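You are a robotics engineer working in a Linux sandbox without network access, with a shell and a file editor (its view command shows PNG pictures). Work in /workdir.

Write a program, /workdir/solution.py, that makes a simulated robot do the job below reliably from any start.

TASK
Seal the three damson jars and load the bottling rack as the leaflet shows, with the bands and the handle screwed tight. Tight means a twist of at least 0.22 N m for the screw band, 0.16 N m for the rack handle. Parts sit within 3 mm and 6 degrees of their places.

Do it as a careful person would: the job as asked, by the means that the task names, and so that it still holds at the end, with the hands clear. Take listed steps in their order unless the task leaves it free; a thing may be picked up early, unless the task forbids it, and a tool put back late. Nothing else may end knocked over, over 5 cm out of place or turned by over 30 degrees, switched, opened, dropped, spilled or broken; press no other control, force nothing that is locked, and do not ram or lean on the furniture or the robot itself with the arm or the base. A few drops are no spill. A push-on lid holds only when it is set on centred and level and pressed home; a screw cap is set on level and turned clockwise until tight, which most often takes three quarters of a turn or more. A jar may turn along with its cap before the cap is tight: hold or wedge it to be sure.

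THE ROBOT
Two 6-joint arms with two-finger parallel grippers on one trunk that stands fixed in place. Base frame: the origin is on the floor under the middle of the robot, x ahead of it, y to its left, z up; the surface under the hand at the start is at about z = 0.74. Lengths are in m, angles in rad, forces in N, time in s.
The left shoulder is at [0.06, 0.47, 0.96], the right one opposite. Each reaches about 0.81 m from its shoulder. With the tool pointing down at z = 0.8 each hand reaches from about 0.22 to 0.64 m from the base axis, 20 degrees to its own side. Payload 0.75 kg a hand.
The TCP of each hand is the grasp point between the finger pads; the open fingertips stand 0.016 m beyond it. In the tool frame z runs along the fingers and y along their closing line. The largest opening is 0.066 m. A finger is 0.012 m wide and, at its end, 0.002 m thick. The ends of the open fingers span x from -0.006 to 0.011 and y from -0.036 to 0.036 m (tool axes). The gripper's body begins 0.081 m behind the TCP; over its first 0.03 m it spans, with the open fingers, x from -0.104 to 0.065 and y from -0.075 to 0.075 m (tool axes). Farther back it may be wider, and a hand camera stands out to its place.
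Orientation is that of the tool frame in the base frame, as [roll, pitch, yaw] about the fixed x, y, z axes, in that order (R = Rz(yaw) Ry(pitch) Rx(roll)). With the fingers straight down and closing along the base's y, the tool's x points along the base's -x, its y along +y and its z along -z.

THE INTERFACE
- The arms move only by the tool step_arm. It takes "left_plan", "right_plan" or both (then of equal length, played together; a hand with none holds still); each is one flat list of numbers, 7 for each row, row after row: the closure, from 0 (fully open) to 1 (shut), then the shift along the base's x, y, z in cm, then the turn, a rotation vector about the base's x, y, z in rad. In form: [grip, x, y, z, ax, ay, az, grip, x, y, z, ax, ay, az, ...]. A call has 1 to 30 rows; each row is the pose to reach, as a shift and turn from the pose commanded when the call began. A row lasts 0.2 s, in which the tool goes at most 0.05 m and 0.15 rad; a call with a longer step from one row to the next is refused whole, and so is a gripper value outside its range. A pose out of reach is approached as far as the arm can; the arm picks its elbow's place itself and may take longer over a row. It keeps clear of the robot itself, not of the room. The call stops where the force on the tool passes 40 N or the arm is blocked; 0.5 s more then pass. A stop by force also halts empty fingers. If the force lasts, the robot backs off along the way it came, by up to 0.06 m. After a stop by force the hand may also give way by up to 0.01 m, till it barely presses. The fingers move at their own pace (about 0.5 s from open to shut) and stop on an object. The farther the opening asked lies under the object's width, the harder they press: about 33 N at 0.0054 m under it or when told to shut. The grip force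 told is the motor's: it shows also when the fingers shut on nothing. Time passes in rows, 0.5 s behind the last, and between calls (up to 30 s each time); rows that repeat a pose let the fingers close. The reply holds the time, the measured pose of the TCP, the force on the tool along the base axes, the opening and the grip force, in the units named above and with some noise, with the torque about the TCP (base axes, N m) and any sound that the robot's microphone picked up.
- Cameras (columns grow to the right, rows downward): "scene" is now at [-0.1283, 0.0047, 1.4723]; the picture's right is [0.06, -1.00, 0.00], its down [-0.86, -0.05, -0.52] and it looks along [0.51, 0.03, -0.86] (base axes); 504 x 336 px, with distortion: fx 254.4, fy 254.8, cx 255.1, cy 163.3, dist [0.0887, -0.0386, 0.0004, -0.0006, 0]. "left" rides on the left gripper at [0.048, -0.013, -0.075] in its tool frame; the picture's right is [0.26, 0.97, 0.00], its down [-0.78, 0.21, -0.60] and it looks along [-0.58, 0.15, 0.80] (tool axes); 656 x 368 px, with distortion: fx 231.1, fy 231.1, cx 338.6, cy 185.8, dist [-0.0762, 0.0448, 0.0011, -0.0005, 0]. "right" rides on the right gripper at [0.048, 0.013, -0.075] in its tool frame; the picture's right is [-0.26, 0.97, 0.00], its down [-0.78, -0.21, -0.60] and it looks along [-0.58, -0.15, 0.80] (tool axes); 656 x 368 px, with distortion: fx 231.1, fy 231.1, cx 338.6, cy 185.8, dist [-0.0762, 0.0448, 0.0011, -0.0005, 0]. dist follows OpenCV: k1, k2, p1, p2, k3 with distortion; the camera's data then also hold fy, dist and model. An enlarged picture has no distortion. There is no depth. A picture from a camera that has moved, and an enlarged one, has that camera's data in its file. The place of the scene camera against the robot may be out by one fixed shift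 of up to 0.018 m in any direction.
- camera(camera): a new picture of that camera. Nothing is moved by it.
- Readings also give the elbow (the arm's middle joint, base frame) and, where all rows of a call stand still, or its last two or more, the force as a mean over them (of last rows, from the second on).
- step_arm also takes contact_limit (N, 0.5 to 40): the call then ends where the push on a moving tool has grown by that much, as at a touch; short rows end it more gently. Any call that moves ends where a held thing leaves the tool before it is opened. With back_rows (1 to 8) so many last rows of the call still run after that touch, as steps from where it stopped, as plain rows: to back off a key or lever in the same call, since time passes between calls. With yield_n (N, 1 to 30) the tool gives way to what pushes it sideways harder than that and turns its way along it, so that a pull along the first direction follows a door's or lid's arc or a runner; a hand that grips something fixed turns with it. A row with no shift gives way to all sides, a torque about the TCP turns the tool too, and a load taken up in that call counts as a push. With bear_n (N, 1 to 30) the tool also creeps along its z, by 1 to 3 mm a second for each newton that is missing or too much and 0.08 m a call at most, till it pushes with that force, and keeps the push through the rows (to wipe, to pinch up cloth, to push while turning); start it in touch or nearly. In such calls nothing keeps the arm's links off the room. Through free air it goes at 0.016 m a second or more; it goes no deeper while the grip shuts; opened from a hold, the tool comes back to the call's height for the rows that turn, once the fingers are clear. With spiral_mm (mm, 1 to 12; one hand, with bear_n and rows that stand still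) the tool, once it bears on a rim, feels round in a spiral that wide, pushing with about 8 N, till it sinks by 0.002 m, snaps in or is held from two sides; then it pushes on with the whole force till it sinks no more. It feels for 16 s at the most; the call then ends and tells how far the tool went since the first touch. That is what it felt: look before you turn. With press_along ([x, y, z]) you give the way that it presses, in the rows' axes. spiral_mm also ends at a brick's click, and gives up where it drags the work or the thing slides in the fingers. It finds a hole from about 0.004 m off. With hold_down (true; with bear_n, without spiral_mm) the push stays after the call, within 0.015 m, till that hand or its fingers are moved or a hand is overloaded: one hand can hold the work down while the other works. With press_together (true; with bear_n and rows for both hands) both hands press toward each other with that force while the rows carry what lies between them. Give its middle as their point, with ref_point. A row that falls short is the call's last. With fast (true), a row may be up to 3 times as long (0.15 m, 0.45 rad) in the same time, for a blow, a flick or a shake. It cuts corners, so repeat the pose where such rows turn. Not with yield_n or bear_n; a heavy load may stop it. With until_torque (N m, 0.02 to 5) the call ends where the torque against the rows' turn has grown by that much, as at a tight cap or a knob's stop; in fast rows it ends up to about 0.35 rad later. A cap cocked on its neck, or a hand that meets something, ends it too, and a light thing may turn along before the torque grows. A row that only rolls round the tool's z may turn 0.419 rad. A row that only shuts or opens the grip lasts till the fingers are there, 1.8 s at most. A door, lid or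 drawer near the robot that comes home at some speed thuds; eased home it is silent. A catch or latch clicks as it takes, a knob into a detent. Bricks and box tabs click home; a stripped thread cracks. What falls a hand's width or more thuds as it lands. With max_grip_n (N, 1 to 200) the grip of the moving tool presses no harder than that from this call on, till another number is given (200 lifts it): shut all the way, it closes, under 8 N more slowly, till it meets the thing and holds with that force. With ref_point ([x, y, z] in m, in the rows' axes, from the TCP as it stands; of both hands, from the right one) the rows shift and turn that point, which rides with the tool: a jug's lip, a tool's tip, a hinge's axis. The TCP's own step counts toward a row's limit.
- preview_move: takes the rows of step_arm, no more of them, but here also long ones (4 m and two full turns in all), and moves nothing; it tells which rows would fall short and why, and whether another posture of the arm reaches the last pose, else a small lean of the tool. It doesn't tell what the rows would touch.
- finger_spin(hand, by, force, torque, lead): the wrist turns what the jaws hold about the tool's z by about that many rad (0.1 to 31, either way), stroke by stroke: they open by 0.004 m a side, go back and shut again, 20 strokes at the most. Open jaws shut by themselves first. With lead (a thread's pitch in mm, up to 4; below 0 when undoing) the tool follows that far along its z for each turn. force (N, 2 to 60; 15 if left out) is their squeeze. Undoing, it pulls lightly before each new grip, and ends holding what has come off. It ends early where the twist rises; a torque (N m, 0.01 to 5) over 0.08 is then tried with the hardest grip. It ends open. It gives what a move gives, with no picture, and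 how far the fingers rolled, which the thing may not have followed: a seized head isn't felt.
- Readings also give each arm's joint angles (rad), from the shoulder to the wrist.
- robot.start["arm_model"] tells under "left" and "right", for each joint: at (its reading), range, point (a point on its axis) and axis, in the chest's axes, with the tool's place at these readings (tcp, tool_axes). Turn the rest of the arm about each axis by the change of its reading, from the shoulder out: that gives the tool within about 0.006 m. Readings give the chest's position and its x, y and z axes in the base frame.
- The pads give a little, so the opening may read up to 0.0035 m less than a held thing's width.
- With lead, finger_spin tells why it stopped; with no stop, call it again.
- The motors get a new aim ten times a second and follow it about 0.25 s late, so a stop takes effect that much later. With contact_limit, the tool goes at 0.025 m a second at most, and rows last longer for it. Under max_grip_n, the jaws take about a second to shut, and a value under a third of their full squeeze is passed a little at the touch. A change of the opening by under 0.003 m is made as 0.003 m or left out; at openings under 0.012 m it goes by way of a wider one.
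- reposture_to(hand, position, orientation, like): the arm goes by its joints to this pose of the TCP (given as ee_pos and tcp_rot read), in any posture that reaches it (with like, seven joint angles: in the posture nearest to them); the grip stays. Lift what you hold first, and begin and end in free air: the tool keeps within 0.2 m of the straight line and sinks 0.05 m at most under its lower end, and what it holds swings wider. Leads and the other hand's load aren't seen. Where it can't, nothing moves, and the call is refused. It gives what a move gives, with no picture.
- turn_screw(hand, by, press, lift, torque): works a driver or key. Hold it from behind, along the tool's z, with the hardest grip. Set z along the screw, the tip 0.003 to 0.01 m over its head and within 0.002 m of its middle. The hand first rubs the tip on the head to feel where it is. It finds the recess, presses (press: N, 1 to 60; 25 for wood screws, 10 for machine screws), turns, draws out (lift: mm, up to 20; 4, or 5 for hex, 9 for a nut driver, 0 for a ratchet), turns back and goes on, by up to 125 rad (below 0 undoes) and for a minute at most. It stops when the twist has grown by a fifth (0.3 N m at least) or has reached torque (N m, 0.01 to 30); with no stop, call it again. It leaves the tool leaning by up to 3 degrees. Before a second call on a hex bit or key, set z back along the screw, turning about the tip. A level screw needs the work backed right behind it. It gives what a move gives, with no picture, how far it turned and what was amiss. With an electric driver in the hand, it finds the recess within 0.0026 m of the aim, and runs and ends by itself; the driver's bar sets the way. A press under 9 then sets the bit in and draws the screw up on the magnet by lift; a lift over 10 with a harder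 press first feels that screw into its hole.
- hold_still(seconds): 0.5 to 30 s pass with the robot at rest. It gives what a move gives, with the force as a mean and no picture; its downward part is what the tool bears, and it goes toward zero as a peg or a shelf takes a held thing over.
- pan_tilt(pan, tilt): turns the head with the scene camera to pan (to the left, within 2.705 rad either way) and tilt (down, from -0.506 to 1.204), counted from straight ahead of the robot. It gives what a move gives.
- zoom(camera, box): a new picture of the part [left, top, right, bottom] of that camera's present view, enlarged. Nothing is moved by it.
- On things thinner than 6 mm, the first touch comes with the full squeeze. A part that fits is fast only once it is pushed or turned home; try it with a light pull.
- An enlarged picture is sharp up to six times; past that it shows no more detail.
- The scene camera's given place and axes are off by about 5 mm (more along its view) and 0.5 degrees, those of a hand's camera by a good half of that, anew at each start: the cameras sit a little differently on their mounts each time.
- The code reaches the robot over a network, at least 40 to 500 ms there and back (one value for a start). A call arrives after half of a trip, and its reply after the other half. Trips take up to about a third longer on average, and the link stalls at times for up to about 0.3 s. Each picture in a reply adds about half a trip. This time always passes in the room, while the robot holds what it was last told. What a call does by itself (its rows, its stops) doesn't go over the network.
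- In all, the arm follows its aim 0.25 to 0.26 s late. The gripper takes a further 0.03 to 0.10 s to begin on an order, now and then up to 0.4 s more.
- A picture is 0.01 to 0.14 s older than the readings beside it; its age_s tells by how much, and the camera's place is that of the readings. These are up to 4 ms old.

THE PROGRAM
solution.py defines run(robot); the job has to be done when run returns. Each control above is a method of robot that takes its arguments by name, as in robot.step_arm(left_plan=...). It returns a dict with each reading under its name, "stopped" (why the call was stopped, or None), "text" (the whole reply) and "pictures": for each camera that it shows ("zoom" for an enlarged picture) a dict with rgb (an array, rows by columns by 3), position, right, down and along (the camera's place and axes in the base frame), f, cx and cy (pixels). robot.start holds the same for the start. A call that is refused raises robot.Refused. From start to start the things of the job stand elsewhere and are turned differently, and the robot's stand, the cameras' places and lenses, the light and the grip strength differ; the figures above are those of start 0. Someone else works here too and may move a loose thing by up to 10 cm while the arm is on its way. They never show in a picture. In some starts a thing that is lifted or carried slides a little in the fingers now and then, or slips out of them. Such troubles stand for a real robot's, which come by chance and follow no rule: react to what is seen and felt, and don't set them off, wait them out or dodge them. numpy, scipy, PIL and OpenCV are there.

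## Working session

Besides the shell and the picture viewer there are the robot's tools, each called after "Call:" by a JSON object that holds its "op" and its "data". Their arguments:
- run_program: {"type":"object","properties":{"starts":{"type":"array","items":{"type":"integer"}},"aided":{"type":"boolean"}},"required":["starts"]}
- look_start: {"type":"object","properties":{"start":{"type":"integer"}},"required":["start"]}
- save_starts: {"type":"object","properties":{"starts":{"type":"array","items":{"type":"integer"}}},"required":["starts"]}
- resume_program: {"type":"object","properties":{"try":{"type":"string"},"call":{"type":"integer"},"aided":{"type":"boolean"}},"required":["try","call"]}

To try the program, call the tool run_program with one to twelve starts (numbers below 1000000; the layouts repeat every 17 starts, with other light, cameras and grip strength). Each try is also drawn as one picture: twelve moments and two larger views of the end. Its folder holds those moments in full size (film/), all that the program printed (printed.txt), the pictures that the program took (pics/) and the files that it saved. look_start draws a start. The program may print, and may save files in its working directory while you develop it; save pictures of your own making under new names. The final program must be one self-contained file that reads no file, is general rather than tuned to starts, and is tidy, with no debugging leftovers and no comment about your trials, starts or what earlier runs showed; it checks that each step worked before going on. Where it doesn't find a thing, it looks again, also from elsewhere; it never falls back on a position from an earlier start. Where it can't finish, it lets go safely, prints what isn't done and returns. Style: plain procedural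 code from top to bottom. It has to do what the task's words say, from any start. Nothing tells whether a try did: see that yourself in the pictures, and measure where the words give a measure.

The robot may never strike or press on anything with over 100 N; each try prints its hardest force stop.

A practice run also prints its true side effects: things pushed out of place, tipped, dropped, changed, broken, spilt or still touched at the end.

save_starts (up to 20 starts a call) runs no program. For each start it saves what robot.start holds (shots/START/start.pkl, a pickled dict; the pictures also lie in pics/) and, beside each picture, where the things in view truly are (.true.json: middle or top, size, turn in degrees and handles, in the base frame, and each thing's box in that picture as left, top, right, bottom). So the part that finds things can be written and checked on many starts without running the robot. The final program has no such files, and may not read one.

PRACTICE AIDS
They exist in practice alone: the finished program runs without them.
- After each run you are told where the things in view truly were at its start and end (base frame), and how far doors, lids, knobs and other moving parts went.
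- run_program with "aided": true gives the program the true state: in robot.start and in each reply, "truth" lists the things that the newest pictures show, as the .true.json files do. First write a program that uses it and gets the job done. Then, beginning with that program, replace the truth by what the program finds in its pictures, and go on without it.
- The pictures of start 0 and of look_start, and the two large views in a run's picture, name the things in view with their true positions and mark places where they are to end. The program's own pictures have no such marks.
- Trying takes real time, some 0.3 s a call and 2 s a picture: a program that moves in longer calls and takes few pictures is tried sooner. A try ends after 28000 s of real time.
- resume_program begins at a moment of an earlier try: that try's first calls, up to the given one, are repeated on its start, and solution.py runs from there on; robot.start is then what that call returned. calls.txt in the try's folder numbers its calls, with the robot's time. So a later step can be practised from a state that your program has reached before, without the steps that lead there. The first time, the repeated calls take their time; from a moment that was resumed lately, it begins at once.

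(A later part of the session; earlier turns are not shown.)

```bash
cd /workdir && cat src/d_motion.py src/e_space.py src/f_look.py
```

```text
# ---------------------------------------------------------------- moving the arms

WORLD = {"parts": [], "boxes": {}}
# The joints are springs with friction: N m per rad, and the sag and half dead band in rad (per m of gravity lever).
STIFFNESS = np.array([43.0, 265.0, 227.0, 10.6, 37.1, 10.4])
SAG = np.array([0.0, 0.076, 0.04, 0.45, 0.45, 0.0])
DEAD_BAND = np.array([0.002, 0.008, 0.0065, 0.003, 0.0045, 0.003])
BAND_PER_SAG = np.array([0.0, 0.53, 0.4, 0.0, 0.0, 0.0])
SHOULDER_LAG = 0.08  # further behind its command than this, the shoulder has no torque left to lift the arm
JOINT_SCATTER = np.array([0.0013, 0.0018, 0.0027, 0.0025, 0.0025, 0.0022])
NO_PUSH = np.zeros(6)


def read_pose(reply, hand):
    return np.array(reply[hand + "_ee_pos"]), Rotation.from_euler("xyz", reply[hand + "_tcp_rot"]).as_matrix()


def take_readings(reply):
    """Note the jaws' openings and the joint angles; these come in coarse steps, so the tool's pose refines them."""
    for hand, arm in ARM.items():
        if hand + "_ee_pos" in reply:
            rough, weights = np.delete(reply[hand + "_joint angles"], 2), np.array([6, 6, 6, 0.6, 0.6, 0.6])
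            (p, R), (p0, R0) = read_pose(reply, hand), forward(hand, rough)
            J, miss = weights[:, None] * jacobian(hand, rough), weights * np.r_[p - p0, turn_of(R @ R0.T)]
            arm["q"] = rough + np.linalg.solve(J.T @ J + np.eye(6), J.T @ miss)
            arm["width"] = reply[hand + "_gripper_width"]


def order(name, **arguments):
    try:
        reply = getattr(WORLD["robot"], name)(**arguments)
    except WORLD["robot"].Refused as refusal:
        raise RuntimeError(f"{name} was refused: {refusal}") from None
    take_readings(reply)
    return reply


def jacobian(hand, q, point=(0.0, 0.0, 0.0)):
    """How a point of the tool shifts, and the tool turns, with each joint."""
    p, R, axes, points = chain(hand, q)
    return np.vstack([np.cross(axes, p + R @ point - points).T, axes.T])


def aim_for(hand, q, way, push=NO_PUSH):
    """The command that leaves the readings at q, each joint coming its way (1, -1, 0), while the tool exerts push."""
    arm = ARM[hand]
    sag = SAG * gravity_levers(q) - jacobian(hand, q).T @ (push + np.r_[0, 0, arm["weight"], 0, 0, 0]) / STIFFNESS
    return q - sag - arm["sag"] + way * (DEAD_BAND + BAND_PER_SAG * np.abs(sag) + arm["band"])


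def send(hand, aims, **options):
    """Command joint angles one after the other, a row each; steps too long for a row are divided."""
    arm, poses, last = ARM[hand], [], ARM[hand]["aim"]
    for aim in aims:
        a, b = forward(hand, last), forward(hand, aim)
        n = int(max(norm(b[0] - a[0]) / 0.042, norm(turn_of(b[1] @ a[1].T)) / 0.135)) + 1
        poses += [last + (aim - last) * (i + 1) / n for i in range(n)]
        last = aim
    while poses:
        start, plan = forward(hand, arm["aim"]), []
        for aim in poses[:30]:
            p, R = forward(hand, aim)
            plan += [arm["closure"], *(100 * (p - start[0])), *turn_of(R @ start[1].T)]
        reply = order("step_arm", **{hand + "_plan": [float(x) for x in plan]}, **options)
        arm["aim"], poses = poses[:30][-1], poses[30:]
        trouble = reply["stopped"] or any("out of reach" in key for key in reply)
        if trouble:
            arm["aim"], arm["lost"] = aim_for(hand, arm["q"], 0), True
            raise RuntimeError(f"the {hand} arm was stopped: {reply['stopped'] or 'out of reach'}")
    return reply


def recover_command(hand):
    """After a stop the arm's command is not known; give it an absolute one where it stands."""
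    arm = ARM[hand]
    aim = aim_for(hand, np.clip(arm["q"], JOINT_MIN, JOINT_MAX), 0)
    p, R = forward(hand, aim)
    order("reposture_to", hand=hand, position=p.tolist(), orientation=Rotation.from_matrix(R).as_euler("xyz").tolist(),
          like=np.insert(aim, 2, 0.0).tolist())
    arm["aim"], arm["lost"] = aim, False


def drive(hand, path, push=NO_PUSH, free=True, **options):
    """Lead the readings through the joint angles of path. In free air, the miss teaches the arm's sag and friction."""
    arm = ARM[hand]
    at, way, run, aims = arm["q"].copy(), np.zeros(6), np.zeros(6), []
    for q in path:
        step = np.where(np.abs(q - at) > 0.0005, q - at, 0)
        run = np.where(step * run < 0, 0, run) + step
        way = np.sign(run)
        if not aims:
            aims.append(aim_for(hand, at, 0.8 * way, push))
        spare = SHOULDER_LAG - (at - aim_for(hand, at, -1, push))[1]
        rows = int(max(0.0, -step[1]) / max(0.01, 1.4 * spare)) + 1
        aims += [aim_for(hand, at + step * (i + 1) / rows, way, push) for i in range(rows)]
        at = at + step
    reply = send(hand, aims + [aims[-1], aim_for(hand, at, 0, push)], **options)
    if free:
        miss = np.clip(arm["q"] - at, -0.01, 0.01) * (np.abs(run) > 0.004)
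        arm["sag"] = np.clip(arm["sag"] + 0.2 * miss, -0.015, 0.015)
        arm["band"] = np.clip(arm["band"] - 0.1 * way * miss, -0.5 * DEAD_BAND, DEAD_BAND)
    return reply


def reachable(hand, pose):
    q = joints_for(hand, pose)
    if q is None:
        raise RuntimeError(f"the {hand} arm cannot reach there")
    return q


def between(a, b, share):
    """The pose this share of the way from a to b."""
    return a[0] + share * (b[0] - a[0]), turn(share * turn_of(b[1] @ a[1].T)) @ a[1]


def line_to(hand, pose, step):
    """Joint angles along the straight way from the fingers' present pose."""
    start = tool_pose(hand)
    n = int(max(norm(pose[0] - start[0]) / step, norm(turn_of(pose[1] @ start[1].T)) / 0.1)) + 1
    path = [joints_for(hand, between(start, pose, (i + 1) / n)) for i in range(n - 1)]
    return [q for q in path if q is not None] + [reachable(hand, pose)]


def glide(hand, pose, step=0.012, **options):
    return drive(hand, line_to(hand, pose, step), **options)


def settle(hand, pose, point, slack, tries=6):
    """Bring a point of the tool to within slack (m along x, y, z, and rad) of its place in pose.

    Every joint that moves adds its own scatter, so each try moves only those that are worth it.
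    """
    goal, scale = pose[0] + pose[1] @ point, 1 / np.r_[slack, slack[3], slack[3]]
    for attempt in range(tries + 1):
        q, now = ARM[hand]["q"], tool_pose(hand)
        miss = scale * np.r_[goal - now[0] - now[1] @ point, turn_of(pose[1] @ now[1].T)]
        if norm(miss) < 1 + 0.1 * attempt or attempt == tries:
            return norm(miss)
        J, choices = scale[:, None] * jacobian(hand, q, point), []
        for pick in range(1, 64):
            used = np.array([pick >> j & 1 for j in range(6)], bool)
            step = np.zeros(6)
            step[used] = np.linalg.solve(J[:, used].T @ J[:, used] + 400 * np.eye(used.sum()), J[:, used].T @ miss)
            choices.append((norm(miss - J @ step) ** 2 + norm(J[:, used] * JOINT_SCATTER[used]) ** 2, step))
        drive(hand, [q + min(choices, key=lambda choice: choice[0])[1]])


def set_jaws(hand, width, force=200):
    """Open the jaws to a width, or with width 0 shut them with no more than this force; gives the opening."""
    ARM[hand]["closure"] = float(np.clip(1 - width / MAX_OPENING, 0, 1))
    send(hand, [ARM[hand]["aim"]] * (3 if width else 5), max_grip_n=force)
    return ARM[hand]["width"]


def start_arms(robot):
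    WORLD["robot"] = robot
    for hand in SIDE:
        lens = read_view(robot.start["pictures"][hand])
        mount = compose(invert(read_pose(robot.start, hand)), lens["pose"])
        ARM[hand] = {"lens": lens, "mount": mount, "fingers": invert(mount), "errors": np.zeros(24), "closure": 0.0,
                     "sag": np.zeros(6), "band": np.zeros(6), "weight": 0.0, "lost": True, "held": None}
    take_readings(robot.start)
    for hand in SIDE:
        recover_command(hand)


# ---------------------------------------------------------------- free space

PAD = 0.0023  # the middle of the fingertips lies this far along the tool's x
TIP = 0.016
DECK = (np.array([-0.1, 0.0, 0.7]), EYE), np.array([0.272, 0.8, 0.135])
PARK = np.array([0.0, -0.28, 1.85, 0.0, 1.57, 0.0])


def finger_section(back, width, side):
    """The corners of a finger's cross-section this far (mm) behind its tip, in the tool's frame."""
    return [(x / 1e3, side * (width / 2 + y / 1e3), TIP - back / 1e3)
            for x in (-2.6 - 0.385 * back, 7.1 + 0.25 * back) for y in (0.1 * back, min(1.7 + 0.5 * back, 27))]


def hand_spheres(width):
    """Spheres (x, y, z, radius in the tool's frame) that cover the gripper, its camera and the wrist."""
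    spheres = []
    for side in (-1, 1):
        for back in (0, 4, 9, 15, 22, 30, 39, 49, 60, 72):
            a, b, c, d = np.array(finger_section(back, width, side))
            spheres += [(*p, 0.0) for p in (a, b, c, d, (a + c) / 2, (b + d) / 2)]
    body = [(0, y, -85, 23) for y in (-56, -28, 0, 28, 56)] + [(52, y, -82, 17) for y in (-14, 14)]
    body += [(30, 0, -95, 22), (-50, 0, -110, 29), (-80, 0, -112, 31)] + [(0, 0, z, 38) for z in (-120, -160, -200)]
    return np.vstack([spheres, np.array(body) / 1e3])


def part_spheres(kind):
    """Points over a part's outside, as spheres of no size in its own frame."""
    rims = [r * heading(a) + z * UP for _, _, _, r, z0, z1, _ in SHAPE[kind]
            for z in np.linspace(z0, z1, int((z1 - z0) / 0.015) + 2)
            for a in np.linspace(0, 2 * np.pi, 12 if r > 0.01 else 4, endpoint=False)]
    return np.column_stack([rims, np.zeros(len(rims))])


def carried(pose, spheres):
    return np.column_stack([pose[0] + spheres[:, :3] @ pose[1].T, spheres[:, 3]])


def gap_to_part(spheres, kind, pose):
    """The least distance from the spheres to a part; below zero they are in it."""
    P = (spheres[:, :3] - pose[0]) @ pose[1]
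    x, y, r_in, r_out, z0, z1 = np.array([t[:6] for t in SHAPE[kind]]).T[:, :, None]
    r = np.hypot(P[:, 0] - x, P[:, 1] - y)
    dr, dz = np.maximum(r - r_out, np.where(r_in > 0.01, r_in - r, -1)), np.maximum(z0 - P[:, 2], P[:, 2] - z1)
    outside = np.hypot(np.maximum(dr, 0), np.maximum(dz, 0))
    return float((outside + np.minimum(np.maximum(dr, dz), 0) - spheres[:, 3]).min())


def gap_to_box(spheres, pose, half):
    d = np.abs((spheres[:, :3] - pose[0]) @ pose[1]) - half
    return float((np.linalg.norm(np.maximum(d, 0), axis=1) + np.minimum(d.max(1), 0) - spheres[:, 3]).min())


def gap_to_boxes(spheres, *names):
    return min([1.0] + [gap_to_box(spheres, *box) for name in names for box in WORLD["boxes"].get(name, ())])


def gap(spheres, skip=(), enough=0.03):
    """The least distance, up to enough, from the spheres to the things on the table and the room around it."""
    low, high = spheres[:, :3].min(0) - 0.04 - enough, spheres[:, :3].max(0) + 0.04 + enough
    gaps = [enough, gap_to_box(spheres, *DECK), gap_to_boxes(spheres, *WORLD["boxes"])]
    for part in WORLD["parts"]:
        p = part["pose"][0]
        if not part.get("hand") and not any(part is other for other in skip):
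            if (p > low - SIZE[part["kind"]]).all() and (p < high + SIZE[part["kind"]]).all():
                gaps.append(gap_to_part(spheres, part["kind"], part["pose"]))
    return min(gaps)


def headroom(spheres):
    return float((spheres[:, 2] - spheres[:, 3]).min()) - TABLE


def arm_spheres(hand, q, tool_spheres):
    """Spheres over the forearm and all that the tool carries, at readings q."""
    elbow, wrist = chain(hand, q)[3][2:4]
    forearm = [(*(elbow + share * (wrist - elbow)), 0.04) for share in (0.0, 0.25, 0.5, 0.75)]
    return np.vstack([carried(tool_pose(hand, q), tool_spheres), forearm])


def tool_spheres(hand):
    """The gripper as it is, with the part it holds."""
    spheres, part = hand_spheres(ARM[hand]["width"]), ARM[hand]["held"]
    return spheres if part is None else np.vstack([spheres, carried(part["grip"], part_spheres(part["kind"]))])


def raised(hand, q, height):
    """Joint angles that lift the tool straight up, or where that is out of reach, by the shoulder."""
    pose = tool_pose(hand, q)
    higher = joints_for(hand, shifted(pose, height * UP))
    if higher is not None and np.abs(higher - q).max() < 0.8:
        return higher
    return q - np.array([0, height / max(0.25, norm((pose[0] - SHOULDER[hand])[:2])), 0, 0, 0, 0])


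def upright(hand, q):
    """Joint angles like q at which a jar in the hand is upright."""
    part = ARM[hand]["held"]
    if part is None or part["kind"] != "jar":
        return q
    p, R = tool_pose(hand, q)
    level = joints_for(hand, (p, swing(R @ part["grip"][1][:, 2], UP) @ R))
    return level if level is not None and np.abs(level - q).max() < 1.0 else q


def joint_path(hand, stations):
    """Steps of a row's length from one set of joint angles to the next."""
    path = []
    for a, b in zip(stations, stations[1:]):
        n = int(max(norm(forward(hand, b)[0] - forward(hand, a)[0]) / 0.03, np.abs(b - a).max() / 0.12)) + 1
        path += [upright(hand, a + (b - a) * (i + 1) / n) for i in range(n)]
    return path


def travel(hand, goal):
    """Take the arm to joint angles goal, over whatever stands in the way."""
    if ARM[hand]["lost"]:
        recover_command(hand)
    start, spheres, best = ARM[hand]["q"], tool_spheres(hand), (-np.inf, None)

    def room(q):
        around = arm_spheres(hand, q, spheres)
        return min(gap(around), headroom(around))

    ends = [(tool_pose(hand, q)[0], min(room(q), 0.02) - 0.002) for q in (start, goal)]
    heights = [tool_pose(hand, q)[0][2] - TABLE for q in (start, goal)]
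    for level in (0.0, 0.07, 0.11, 0.15, 0.19, 0.23, 0.28, 0.33):
        over = [raised(hand, q, level - z) if level > z else q for q, z in zip((start, goal), heights)]
        path = joint_path(hand, [start] + [q for q in over if q is not start and q is not goal] + [goal]
                          if level else [start, goal])
        spare = min(room(q) - min([0.02] + [need + 0.3 * norm((tool_pose(hand, q)[0] - p)[:2]) for p, need in ends])
                    for q in path)
        if spare > best[0]:
            best = spare, path
        if spare >= 0:
            break
    if best[0] < -0.012:
        raise RuntimeError(f"no free way for the {hand} arm")
    drive(hand, best[1])


def park(hand):
    goal = upright(hand, PARK)
    if np.abs(ARM[hand]["q"] - goal).max() > 0.1:
        travel(hand, goal)


# ---------------------------------------------------------------- looking with the hands' cameras

SIGHT = unit([-0.25, 0.0, 0.97])  # a line of sight, in the tool's axes, that passes well clear of the fingers


def hand_view(hand, points=None):
    """A picture from a hand's camera, enlarged to the points if any, with the camera's true pose and the fingers masked."""
    arm = ARM[hand]
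    if points is None:
        view = read_view(order("camera", camera=hand)["pictures"][hand])
    else:
        box = zoom_box(dict(arm["lens"], pose=camera_pose(hand, arm["q"])), points)
        view = read_view(order("zoom", camera=hand, box=box)["pictures"]["zoom"])
    q = inverse(hand, compose(view["pose"], invert(arm["mount"])))
    arm["q"] = view["q"] = q if q is not None and np.abs(q - arm["q"]).max() < 0.05 else arm["q"]
    view.update(pose=camera_pose(hand, view["q"]), tool=tool_pose(hand, view["q"]), hand=hand)
    mask_fingers(view, arm["width"])
    return view


def zoom_box(lens, points):
    """The part of a camera's picture, of the same proportions, that holds the points."""
    whole = np.array(lens["rgb"].shape[1::-1], float)
    pixels = np.clip(project(lens, points), 0, whole)
    half = whole / 2 * np.clip((np.ptp(pixels, axis=0) / whole).max(), 0.2, 1)
    centre = np.clip((pixels.min(0) + pixels.max(0)) / 2, half, whole - half)
    return np.r_[centre - half, centre + half].round().tolist()


def surroundings(kind, pose, margin):
    """Points around a part, a margin away from it."""
    points = carried(pose, part_spheres(kind))[:, :3]
    return np.vstack([points + margin * d for d in np.vstack([EYE, -EYE])])


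def mask_fingers(view, width):
    mask = np.zeros(view["mask"].shape, np.uint8)
    p, R = view["tool"]
    for side in (-1, 1):
        for near, far in ((0, 15), (15, 30), (30, 44), (44, 52), (52, 64), (64, 75)):
            corners = np.array(finger_section(near, width, side) + finger_section(far, width, side))
            corners[:, 0] *= np.where(corners[:, 2] < -0.03, 1.15, 1)
            pixels = np.clip(project(view, p + corners @ R.T), -4000, 4000).astype(np.int32)
            cv2.fillConvexPoly(mask, cv2.convexHull(pixels), 1)
    rim = int(0.006 * view["fx"]) + 2
    view["mask"] = cv2.dilate(mask, np.ones((2 * rim + 1, 2 * rim + 1), np.uint8)) > 0


def finger_edges(width):
    """Points on the fingers' outlines near their tips, with tangents and outward directions, in the tool's frame."""
    rows = []
    for s in (-1, 1):
        front, back = np.array([0.0071, s * width / 2, TIP]), np.array([-0.0026, s * width / 2, TIP])
        for start, along, outward, n in ((front, back - front, (0, -s, 1), 8),
                                         (front + [0, s * 0.0017, 0], (0.0042, s * 0.0079, -0.0196), (1, s, 1), 12),
                                         (back, (-0.0101, s * 0.0028, -0.0264), (-1, -s, 0), 12)):
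            rows += [np.r_[start + np.array(along) * (i + 1) / (n + 1), unit(along), unit(outward)] for i in range(n)]
    return np.split(np.array(rows), 3, axis=1)


def calibrate_fingers(hand, views):
    """Find where the open fingers lie from the camera, which sits a little off its given place."""
    arm, centre = ARM[hand], TIP * UP
    P, tangent, outward = finger_edges(arm["width"])
    views = [dict(view, pose=arm["mount"], mask=np.zeros_like(view["mask"])) for view in views]

    def edges_at(motion):
        p, R = moved((np.zeros(3), EYE), centre, motion)
        return [(view, -np.ones(3) / 3, p + P @ R.T) + image_edges(view, p + P @ R.T, tangent @ R.T, outward @ R.T)
                for view in views]

    fit = refine(edges_at, centre, [0.004] * 3 + [0.004] * 3, np.zeros(6), 0.006)
    if fit["good"] < 0.5:
        raise RuntimeError(f"the {hand} fingers are not seen")
    arm["fingers"] = compose(invert(arm["mount"]), moved((np.zeros(3), EYE), centre, fit["motion"]))


def viewpoints(hand, target, distance, height, tries=200):
    """Joint angles from which a hand's camera sees the target at this distance, the gripper staying this high."""
    random, found, spheres = np.random.default_rng(0), [], tool_spheres(hand)
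    outward = np.arctan2(*(target - SHOULDER[hand])[1::-1])
    for veer, lean, spin in random.uniform([-0.7, -0.5, -1.6], [0.7, 0.8, 1.6], (tries, 3)):
        R = rz(outward + veer) @ ry(-lean) @ rz(spin) @ DOWN
        q = joints_for(hand, (target - R @ (distance * SIGHT + ARM[hand]["mount"][0]), R), 0.06)
        if q is not None:
            around = arm_spheres(hand, q, spheres)
            if headroom(around) > height and gap(around) > 0.025:
                found.append(q)
    return found


def rack_sighting(hand, view, search):
    """The rack's pose in the camera's frame, with the weights (a 6 by 6 root of information) of its errors; or None."""
    fit = align([view], [("rack", WORLD["rack"]["pose"])], [0.03] * 3 + [0.08] * 3, search, reach=0.003,
                roll=0.1 if search > 0.02 else 0.0)
    if fit["good"] < 0.4 or fit["count"] < 80:
        return None
    axes = np.kron(np.eye(2), view["pose"][1])
    scatter = np.linalg.inv(axes.T @ fit["info"] @ axes + np.eye(6)) + np.diag([0.0003 ** 2] * 3 + [0.002 ** 2] * 3)
    return hand, view["q"], compose(invert(view["pose"]), fit["pose"]), np.linalg.cholesky(np.linalg.inv(scatter)).T


def solve_errors(sightings):
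    """The arms' errors and the rack's place that explain all sightings best."""
    p, R = WORLD["rack"]["pose"]

    def unpack(x):
        errors = {hand: x[3 + 24 * i:27 + 24 * i] * ERROR_SPREAD for i, hand in enumerate(SIDE)}
        return errors, (p + [0.03 * x[0], 0.03 * x[1], 0], rz(0.2 * x[2]) @ R)

    def misses(x):
        (errors, rack), out = unpack(x), [x]
        for hand, q, seen, weights in sightings:
            expected = compose(invert(camera_pose(hand, q, errors[hand])), rack)
            out.append(weights @ np.r_[middle("rack", expected) - middle("rack", seen),
                                       cv2.Rodrigues(expected[1] @ seen[1].T)[0].ravel()])
        return np.concatenate(out)

    start = np.concatenate([np.zeros(3)] + [ARM[hand]["errors"] / ERROR_SPREAD for hand in SIDE])
    best = least_squares(misses, start, max_nfev=4)
    best = least_squares(misses, best.x, loss="soft_l1", f_scale=2.0, max_nfev=6)
    errors, WORLD["rack"]["pose"] = unpack(best.x)
    for hand in SIDE:
        ARM[hand]["errors"] = errors[hand]
    return np.abs(best.fun[51:]).reshape(-1, 6).mean(1)


def calibrate_arm(hand, sightings):
    """Look at the rack from postures far apart and learn where the arm's camera and fingers truly are."""
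    target, views, visited = middle("rack", WORLD["rack"]["pose"]), [], []
    choices = viewpoints(hand, target, 0.29, 0.14) + viewpoints(hand, target, 0.23, 0.125)
    for _ in range(min(12, len(choices))):
        seen = sum(sighting[0] == hand for sighting in sightings)
        if seen == 7:
            break
        if seen:
            q = max(choices, key=lambda q: min(norm((q - other) * [3, 2, 2, 1, 1.5, 0.6]) for other in visited))
        else:
            q = sorted(choices, key=lambda q: abs(q[3]) + abs(q[5]) - q[4])[len(visited)]
        visited.append(q)
        travel(hand, q)
        view = hand_view(hand)
        views.append(view)
        if len(views) <= 3:
            calibrate_fingers(hand, views)
            view["tool"] = tool_pose(hand, view["q"])
            mask_fingers(view, ARM[hand]["width"])
        sighting = rack_sighting(hand, view, 0.05 if seen < 3 else 0.02)
        if sighting:
            sightings.append(sighting)
            solve_errors(sightings)
    if sum(sighting[0] == hand for sighting in sightings) < 4:
        raise RuntimeError(f"the {hand} camera does not find the rack")
    park(hand)


def table_grid(step, height=0.0):
    """Points over the part of the table that the arms can work on."""
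    x, y = np.meshgrid(np.arange(0.19, 0.77, step), np.arange(-0.6, 0.69, step))
    return np.dstack([x, y, np.full_like(x, TABLE + height)])


def joined_view(camera, lens, points, times):
    """Enlarged pictures of all the points, put together into one; lens is a plain picture from that camera."""
    whole, pixels = np.array(lens["rgb"].shape[1::-1], float), project(lens, points)
    pixels = pixels[((pixels > 0) & (pixels < whole)).all(1)]
    size, low, high = whole / times, pixels.min(0), pixels.max(0)
    counts, tiles = np.ceil((high - low) / (size - 5)).astype(int), []
    for cell in np.ndindex(*counts):
        corner = np.clip((low + high - size) / 2 + (cell - (counts - 1) / 2) * (size - 5), 0, whole - size)
        if ((pixels > corner + 3) & (pixels < corner + size - 3)).all(1).any():
            tiles.append(order("zoom", camera=camera, box=np.r_[corner, corner + size].tolist())["pictures"]["zoom"])
    f = times * lens["fx"]
    spans = [(np.array([[0, 0], tile["rgb"].shape[1::-1]]) - [tile["cx"], tile["cy"]]) * f / tile["f"] for tile in tiles]
    centre = -np.min(spans, axis=(0, 1))
    cols, rows = (np.max(spans, axis=(0, 1)) + centre).astype(int)
    rgb, filled = np.zeros((rows, cols, 3), np.uint8), np.zeros((rows, cols), bool)
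    for tile, span in zip(tiles, spans):
        warp = np.column_stack([np.eye(2) * f / tile["f"], span[0] + centre])
        inside = cv2.warpAffine(np.ones(tile["rgb"].shape[:2], np.float32), warp, (cols, rows)) > 0.999
        laid, shared = cv2.warpAffine(np.asarray(tile["rgb"]), warp, (cols, rows)), inside & filled
        gain = (rgb[shared].sum(0) + 1.0) / (laid[shared].sum(0) + 1.0)
        rgb[inside] = np.minimum(gain * laid[inside], 255)
        filled |= inside
    view = read_view(dict(tiles[-1], rgb=rgb, f=f, fy=f, cx=centre[0], cy=centre[1]))
    view["mask"] = cv2.dilate(np.uint8(~filled), np.ones((9, 9), np.uint8)) > 0
    return view


def scene_view():
    """The whole table, enlarged, from the head."""
    for hand in SIDE:
        park(hand)
    lens = read_view(order("camera", camera="scene")["pictures"]["scene"])
    return joined_view("scene", lens, np.vstack([*table_grid(0.02), *table_grid(0.02, 0.11)]), 5)
```

```bash
cd /workdir && cat src/g_find.py
```

```text
# ---------------------------------------------------------------- finding things on the table

COUNT = {"jar": 3, "handle": 1, "band": 3, "lid": 3, "ring": 3, "thermometer": 1}
# What gives a part away: how high up its axis that lies (mm), its radius (mm), the least share of that disc that shows
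# it, and how far (mm) the part may then be from there.
CLUE = {"rack": (20, 70, 0.05, 50), "jar": (46, 28, 0.2, 32), "handle": (115, 17, 0.4, 14), "band": (11, 28, 0.1, 24),
        "lid": (5, 24, 0.15, 22), "ring": (1, 26, 0.05, 24), "thermometer": (70, 30, 0.04, 38)}
# The tilts (degrees) in which those may lie that do not simply stand.
TILTS = {"ring": (0, 15, 30, 45, 60, 75), "handle": (0, 70, 80, 90, 100, 110),
         "thermometer": (0, 55, 67, 78, 92, 106, 125, 145, 163, 180)}


def mask_robot(view):
    """Mask what the robot's deck and arms cover."""
    rows, cols = view["mask"].shape
    u, v = np.meshgrid((np.arange(cols) - view["cx"]) / view["fx"], (np.arange(rows) - view["cy"]) / view["fy"])
    eye, R = view["pose"]
    ahead, down = R[0, 0] * u + R[0, 1] * v + R[0, 2], -(R[2, 0] * u + R[2, 1] * v + R[2, 2])
    edge = DECK[0][0] + DECK[1] + 0.004
    for z in (edge[2], TABLE):
        view["mask"] |= (eye[0] - edge[0]) * down + (eye[2] - z) * ahead < 0
    mask = np.uint8(view["mask"])
    for hand in () if "tool" in view else SIDE:
        for *centre, radius in arm_spheres(hand, ARM[hand]["q"], tool_spheres(hand)):
            pixel = np.clip(project(view, centre), -9e3, 9e3).astype(int).tolist()
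            cv2.circle(mask, pixel, int((1.2 * radius + 0.015) / pixel_size(view, np.array(centre))), 1, -1)
    view["mask"] = mask > 0


def colours(view):
    """For each thing that has a colour of its own, where the view shows it; the table's colour is the measure."""
    if "colours" not in view:
        pixels = project(view, table_grid(0.01))
        table = np.median(sample(view["log"], pixels)[in_view(view, pixels)], axis=0)
        r, g, b = np.moveaxis(view["log"] - table, 2, 0)
        red, yellow, dark = r - g, g - b, r + g + b < -2.4
        view["colours"] = {"ring": (red > 0.45) & (yellow > 0.15), "band": (red < 0.35) & (yellow > 0.52),
                           "lid": (red < -0.12) & (red - 0.6 * yellow < -0.14) & ~dark,
                           "jar": dark & (red - yellow > 0.08) & (yellow < 0.1),
                           "handle": dark & (red - yellow < 0.08) & (yellow < 0.1),
                           "wood": (red > 0.1) & (red < 0.4) & (yellow > 0.16) & (yellow < 0.5)}
    return view["colours"]


def silhouette(view, parts, grow=0.0):
    """The pixels that the parts (kind and pose) cover, with a margin in m."""
    mask = np.zeros(view["mask"].shape, np.uint8)
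    circle = np.array([heading(a) for a in np.arange(16) * np.pi / 8])
    for kind, (p, R) in parts:
        for x, y, r_in, r_out, z0, z1, _ in SHAPE[kind]:
            rims = p + np.vstack([[x, y, z] + (r_out + grow) * circle for z in (z0 - grow, z1 + grow)]) @ R.T
            if ((rims - view["pose"][0]) @ view["pose"][1][:, 2]).min() > 0.02:
                cv2.fillConvexPoly(mask, cv2.convexHull(np.clip(project(view, rims), -9e3, 9e3).astype(np.int32)), 1)
    return mask > 0


def known(*kinds):
    return [(part["kind"], part["pose"]) for part in WORLD["parts"] if part["kind"] in kinds and not part.get("hand")]


def lattice(x, y, z):
    return np.stack(np.meshgrid(x, y, z), -1).reshape(-1, 3) / 1e3


def scan(view, evidence, on, off, yaws, ahead=0.0):
    """The place and turn on the table where a thing's points `on` see most evidence and `off` least, and how well."""
    points, weights = np.vstack([on, off]), np.r_[np.full(len(on), 1 / len(on)), np.full(len(off), -1 / len(off))]
    places = table_grid(0.01).reshape(-1, 3) + [ahead, 0, 0]
    for blur in (6, 2):
        image, tried = cv2.GaussianBlur(np.float32(evidence & ~view["mask"]), (0, 0), blur), []
        for yaw in yaws:
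            scores = sample(image, project(view, places[:, None] + points @ rz(yaw).T)) @ weights
            tried.append((scores.max(), yaw, places[scores.argmax()]))
        score, yaw, place = max(tried, key=lambda trial: trial[0])
        places = place + lattice(np.arange(-14, 15, 2), np.arange(-14, 15, 2), 0)
        yaws = yaw + np.radians(np.arange(-8, 8.1, 1))
    return (place, rz(yaw)), score


def boxes(pose, *spans):
    """Boxes (pose and half size) from their corners in mm in a thing's frame."""
    return [(compose(pose, (np.add(low, high) / 2e3, EYE)), np.subtract(high, low) / 2e3) for low, high in spans]


def mask_leaflet(view):
    """Mask the leaflet, whose drawings look like parts, but not the jars that stand in front of it."""
    for (p, R), half in WORLD["boxes"].get("leaflet", ())[:1]:
        face = p + (half + 0.004) * lattice(-1e3, [-1e3, 1e3], np.linspace(-1e3, 1e3, 9)) @ R.T
        face = face[(face - view["pose"][0]) @ view["pose"][1][:, 2] > 0.02]
        if len(face):
            hull = cv2.convexHull(np.clip(project(view, face), -9e3, 9e3).astype(np.int32))
            sheet = cv2.fillConvexPoly(np.zeros(view["mask"].shape, np.uint8), hull, 1) > 0
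            n = int(0.01 / pixel_size(view, p)) | 1
            dark = np.uint8(colours(view)["jar"] | colours(view)["handle"])
            blobs = cv2.connectedComponents(cv2.morphologyEx(dark, cv2.MORPH_OPEN, np.ones((n, n), np.uint8)))[1]
            standing = np.uint8(np.isin(blobs, blobs[~sheet & (blobs > 0)]))
            view["mask"] |= sheet & (cv2.dilate(standing, np.ones((3 * n, 3 * n), np.uint8)) == 0)


def find_leaflet(view):
    """The leaflet leans back from its lower edge and is known by its printed frames."""
    lean, across = ry(np.radians(28)), np.linspace(-190, 190, 14)
    on = np.vstack([lattice(0, across, [8, 99]), lattice(0, [-206, 0, 206], [25, 50, 75, 125])])
    off = np.vstack([lattice(0, across, -14), lattice(0, [-226, -180, -30, 30, 180, 226], [30, 55])])
    edges = np.linalg.norm(edge_field(view, None, 1.0), axis=2) > 0.2
    pose, score = scan(view, edges, on @ lean.T, off @ lean.T, np.radians(np.arange(-24, 25, 3)), 0.25)
    if score > 0.3:
        WORLD["boxes"]["leaflet"] = boxes((pose[0], pose[1] @ lean), ((-2, -212, 0), (12, 212, 300))) \
            + boxes(pose, ((60, -212, 0), (200, 212, 110)))


def find_stands(view):
    """The wooden rest of the rings, and the wooden block with its peg and its socket."""
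    wood = colours(view)["wood"] | colours(view)["ring"]
    for name, half, top, socket, others in (
            ("ring rest", 125, 10, np.zeros((0, 3)), [((-125, -12, 0), (125, 12, 18))]),
            ("peg block", 80, 20, lattice(50, [-5, 5], [55, 68]), [((39, -11, 0), (61, 11, 70)), ((-50, -5, 0), (-40, 5, 32))])):
        rims = [np.vstack([lattice(np.linspace(-half - out, half + out, 8), [-30 - out, 30 + out], [0, top]),
                           lattice([-half - out, half + out], [-10, 10], [0, top])]) for out in (-3, 4)]
        yaws = np.radians(np.arange(0, 360 if len(socket) else 180, 10))
        pose, score = scan(view, wood, np.vstack([rims[0], socket]), rims[1], yaws)
        if score > 0.25:
            WORLD["boxes"][name] = boxes(pose, ((-half, -30, 0), (half, 30, top)), *others)
            rim = project(view, pose[0] + rims[1] @ pose[1].T).astype(np.int32)
            wood = cv2.fillConvexPoly(np.uint8(wood), cv2.convexHull(rim), 0) > 0


def unexplained(view):
    """The view without the coloured things and the edges of all that is known: what is left is bare metal."""
    coloured = np.uint8(sum(colours(view)[kind] for kind in ("ring", "band", "lid", "wood")) > 0)
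    mask = cv2.erode(coloured, np.ones((5, 5), np.uint8))
    for kind, pose in known("rack", "lid", "ring"):
        for pixel in seen_edges(view, kind, pose, spacing=2.0)[1]:
            cv2.circle(mask, np.clip(pixel, -9e3, 9e3).astype(int).tolist(), 3, 1, -1)
    plain = {key: value for key, value in view.items() if isinstance(key, str)}
    return dict(plain, mask=view["mask"] | (mask > 0) | silhouette(view, known("jar", "handle", "band"), 0.002))


def clues(view, kind):
    """Places that look as if a part of this kind, not known yet, might be there; the best first."""
    along, radius, least, reach = np.array(CLUE[kind]) / [1e3, 1e3, 1, 1e3]
    if kind in colours(view):
        others = known("jar", "band", "handle") if kind == "handle" else known(kind)
        evidence = np.float32(colours(view)[kind] & ~silhouette(view, others, 0.004))
    else:
        evidence = np.linalg.norm(edge_field(view, None, 1.5), axis=2)
    grid = table_grid(0.002, min(along, radius))
    pixels = project(view, grid)
    share = cv2.GaussianBlur(sample(evidence, pixels) * in_view(view, pixels), (0, 0), 0.6 * radius / 0.002)
    places = []
    while share.max() > least and len(places) < (10 if kind in colours(view) else 24):
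        row, col = np.unravel_index(share.argmax(), share.shape)
        cv2.circle(share, (int(col), int(row)), int(max(1.2 * reach, 1.4 * radius) / 0.002), 0, -1)
        places.append(grid[row, col])
    return places


def attitudes(kind):
    """The turns of a part that are worth trying."""
    if kind == "rack":
        return [rz(a) for a in np.radians(np.arange(0, 120, 8))]
    step = np.radians(30 if kind == "ring" else 10)
    return [rz(a) @ ry(tilt) for tilt in np.radians(TILTS.get(kind, (0,)))
            for a in np.linspace(0, 2 * np.pi, max(1, round(2 * np.pi * np.sin(tilt) ** 0.5 / step - 0.2)), endpoint=False)]


def resting(kind, R):
    """The height of a part's foot when it rests on the table, turned by R."""
    return TABLE - min(z * R[2, 2] - r * norm(R[:2, 2]) for _, _, _, r, z0, z1, _ in SHAPE[kind] for z in (z0, z1))


def best_shift(views, kind, pose, shifts, stride, covers):
    """The best match (score, pose) of a part after one of the shifts, which are a stride (m) apart."""
    score = 0
    for view in views:
        pixels = max(1.0, stride / pixel_size(view, middle(kind, pose)))
        score += match_shifts(view, [(kind, pose)], shifts, float(f"{pixels:.1g}"), covers, 1.3 * max(pixels, 3.0))
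    return score.max() / len(views), shifted(pose, shifts[score.argmax()])


def hunt(views, kind, place, reach, lifts, covers):
    """Try a part in all attitudes round a place, this high (mm) over resting; gives the matches, the best first."""
    steps, found = np.linspace(-1e3 * reach, 1e3 * reach, 19), []
    shifts, ray = lattice(steps, steps, lifts), unit(place - views[0]["pose"][0])
    for R in attitudes(kind):
        clue = R[:, 2] * CLUE[kind][0] / 1e3
        foot = place + ray * (resting(kind, R) + clue[2] - place[2]) / ray[2] - clue
        score, pose = best_shift(views, kind, (foot, R), shifts, reach / 9, covers)
        found.append((score * (0.4 + norm(cross(ray, R[:, 2])) if kind == "thermometer" else 1), pose))
    return sorted(found, key=lambda match: -match[0])


def polish(views, kind, pose, reach, sway, covers):
    """Fit a part that may be off by reach (m) and may lean by sway (rad) in any direction."""
    while reach > 0.0012:
        steps, leans = np.linspace(-1e3 * reach, 1e3 * reach, 9), np.linspace(-1e3 * sway, 1e3 * sway, 5)
        poses = [moved(pose, middle(kind, pose), np.r_[0, 0, 0, pose[1] @ lean]) for lean in lattice(leans, leans, 0)]
        pose = max((best_shift(views, kind, pose, lattice(steps, steps, steps), reach / 4, covers) for pose in poses),
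                   key=lambda match: match[0])[1]
        reach, sway = 0.5 * reach, 0.5 * sway
    return align(views, [(kind, pose)], [0.003] * 3 + [0.05] * 3, 0.0, covers)


def quality(views, kind, fit, covers):
    """How convincing a fit is: the share of its edges that are found, less for the wrong colours inside them."""
    shares = []
    for view in views:
        inside = silhouette(view, [(kind, fit["pose"])]) & ~view["mask"]
        if kind in colours(view):
            inside &= ~silhouette(view, covers)
            shares.append(colours(view)[kind][inside].sum() / (inside.sum() + 1) / (0.2 if kind in ("ring", "handle") else 0.4))
        else:
            shares.append(1.25 - 2 * sum(colour[inside].sum() for colour in colours(view).values()) / (inside.sum() + 1))
    axis = fit["pose"][1][:, 2]
    if kind == "ring":
        facing = max(abs(unit(fit["centre"] - view["pose"][0]) @ axis) for view in views)
        shares = np.minimum(shares, min(facing / 0.3, 0.9 + 0.1 * axis[2] ** 8))
    return fit["good"] * min(1.0, np.mean(shares), fit["count"] / 40)


def candidates(view, kind):
    """Fits of a part to the view wherever it may be, the most convincing first."""
    covers = known("jar", "handle", "band", "thermometer") if kind in ("band", "lid", "ring") else known("jar")
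    searched = unexplained(view) if kind == "thermometer" else view
    matches = [match for place in clues(searched, kind)
               for match in hunt([searched], kind, place, CLUE[kind][3] / 1e3, [0.0], covers)[:3]]
    if kind not in colours(view):
        matches = sorted(matches, key=lambda match: -match[0])[:15]
    height, sway = (0.004, 0.1) if kind in TILTS else (0.012, 0.03) if kind == "rack" else (0.0003, 0.002)
    spread = [0.01, 0.01, height, sway, sway, 0.1]
    fits = [align([view], [(kind, pose)], spread, 0.0, covers, CLUE[kind][3] / 1e4) for _, pose in matches]
    for fit in fits:
        fit["quality"] = quality([view], kind, fit, covers)
    return sorted(fits, key=lambda fit: -fit["quality"])


def others_than(*skip):
    return [(part["kind"], part["pose"]) for part in WORLD["parts"]
            if not part.get("hand") and not any(part is other for other in skip)]


def inspect(part):
    """Look at a part that may lie in any way from two sides; tells whether it is there."""
    kind, views = part["kind"], []
    target = middle(kind, part["pose"])
    choices = [(hand, q, unit(camera_pose(hand, q)[0] - target)) for hand in SIDE if ARM[hand]["held"] is None
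               for q in viewpoints(hand, target, 0.25, 0.115)]
    for _ in range(2 if choices else 0):
        hand, q, way = min(choices, key=lambda c: posture_cost(c[1]) - 2 * c[2][2] - sum(
            6 * min(0.7, angle(c[2], view["pose"][0] - target)) + (view["hand"] == c[0]) for view in views))
        park(OTHER[hand])
        travel(hand, q)
        views.append(hand_view(hand, target + 1e3 * (HEIGHT[kind] / 2 + 0.04) * lattice([-1, 1], [-1, 1], 0)))
        mask_robot(views[-1])
    if not views:
        return False
    covers = [(other, pose) for other, pose in others_than(part) if other != "ring"]
    clue = part["pose"][0] + part["pose"][1][:, 2] * CLUE[kind][0] / 1e3
    poses = [part["pose"]] + [pose for _, pose in hunt(views, kind, clue, 0.027, np.arange(0, 41, 4), covers)[:4]]
    fits = [polish(views, kind, pose, 0.007, 0.3 if kind == "ring" else 0.12, covers) for pose in poses]
    score, fit = max(((quality(views, kind, fit, covers), fit) for fit in fits), key=lambda pair: pair[0])
    part["pose"] = fit["pose"]
    return score > 0.4


def missing(kind):
    return COUNT[kind] - sum(part["kind"] == kind for part in WORLD["parts"])


def forget(part):
    WORLD["parts"] = [other for other in WORLD["parts"] if other is not part]


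def laid_flat(view, pose):
    """A level ring lies on its rest or else on the table, which settles how far along the line of sight it is."""
    ray = pose[0] - view["pose"][0]
    high, low = (pose[0] + ray * (TABLE + z - pose[0][2]) / ray[2] for z in (0.018, 0.0))
    return high if gap_to_boxes(np.r_[high, 0][None], "ring rest") < 0.012 else low, EYE


def gather(view):
    """Add the missing parts that this view shows."""
    for kind in [kind for kind in COUNT if missing(kind)]:
        tried = [middle(kind, pose) for _, pose in known(kind)]
        for fit in candidates(view, kind):
            apart = all(norm(fit["centre"] - centre) > 1.4 * RADIUS[kind] for centre in tried)
            if missing(kind) and apart and fit["quality"] > (0.5 if kind in ("ring", "thermometer") else 0.33):
                part = {"kind": kind, "pose": fit["pose"]}
                WORLD["parts"].append(part)
                tried.append(fit["centre"])
                if kind == "ring" and abs(fit["pose"][1][2, 2]) > 0.995:
                    part["pose"] = laid_flat(view, fit["pose"])
                elif kind in TILTS and not inspect(part):
                    forget(part)


def sweep():
    """Views from the hands over all of the table, beginning where the robot's deck hides it from the head."""
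    for x in (0.27, 0.44, 0.61):
        for hand, y in (("left", 0.5), ("left", 0.22), ("right", -0.08), ("right", -0.38)):
            target = np.array([x, y, TABLE])
            choices = viewpoints(hand, target, 0.32, 0.15, 400)
            if choices:
                park(OTHER[hand])
                travel(hand, min(choices, key=lambda q: norm(turn_of(tool_pose(hand, q)[1] @ DOWN.T) * [1, 0.6, 1.5])))
                view = hand_view(hand, target + lattice([-100, 100], [-150, 150], 0))
                mask_robot(view)
                mask_leaflet(view)
                yield view


def table_view():
    view = scene_view()
    view["pose"] = compose(WORLD["head error"], view["pose"])
    mask_robot(view)
    WORLD["boxes"].pop("leaflet", None)
    find_leaflet(view)
    mask_leaflet(view)
    return view


def find_rack(view):
    """The rack's pose, from this view or else from the hands."""
    for view in itertools.chain([view], sweep()):
        fits = candidates(view, "rack")
        if fits and fits[0]["quality"] > (0.4 if "rack" in WORLD else 0.5):
            p, R = fits[0]["pose"]
            return np.r_[p[:2], TABLE], rz(np.arctan2(R[1, 0], R[0, 0]))
    raise RuntimeError("the rack is not found")


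def move_rack(pose):
    """Take the rack, with all that is on it, to have this pose."""
    change = compose(pose, invert(WORLD["rack"]["pose"]))
    for part in WORLD["parts"]:
        if part.get("done"):
            part["pose"] = compose(change, part["pose"])


def get_bearings():
    """Find the rack, and by it learn the errors of both arms and of the head's camera."""
    WORLD["head error"], sightings = (np.zeros(3), EYE), []
    WORLD["rack"] = rack = {"kind": "rack", "pose": find_rack(table_view()), "done": True}
    WORLD["parts"] = [rack]
    for hand in SIDE:
        calibrate_arm(hand, sightings)
    view = scene_view()
    mask_robot(view)
    fit = align([view], [("rack", rack["pose"])], [0.015] * 3 + [0.009] * 3, 0.04, reach=0.003)
    if fit["good"] < 0.5:
        raise RuntimeError("the head does not see the rack where the hands did")
    WORLD["head error"] = compose(rack["pose"], invert(fit["pose"]))


def survey():
    """Forget the loose parts that are no longer seen where they were, and look for all that are missing."""
    view, rack = table_view(), WORLD["rack"]
    fit = align([view], [("rack", rack["pose"])], [0.005, 0.005, 0.001, 0.002, 0.002, 0.03], 0.008, others_than(rack))
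    if fit["good"] < 0.45 or norm(fit["motion"][:3]) > 0.005:
        p, R = find_rack(view)
        move_rack((p, max((R @ rz(k * 2 * np.pi / 3) for k in range(3)), key=lambda R: R[:, 0] @ rack["pose"][1][:, 0])))
    find_stands(view)
    for part in [part for part in WORLD["parts"] if not part.get("done") and not part.get("hand")]:
        covers = others_than(part)
        fit = align([view], [(part["kind"], part["pose"])], [0.005, 0.005, 0.0003] + [0.01] * 3, 0.008, covers)
        if quality([view], part["kind"], fit, covers) < 0.35 or norm(fit["motion"][:3]) > 0.009:
            forget(part)
    for view in itertools.chain([view], sweep()):
        gather(view)
        if not any(missing(kind) for kind in COUNT):
            break
    feet = [middle(*part) for part in others_than()] + [box[0][0] for spans in WORLD["boxes"].values() for box in spans]
    WORLD["table"] = cv2.convexHull(np.float32([*WORLD.get("table", ()), *np.array(feet)[:, :2]])).reshape(-1, 2)
```

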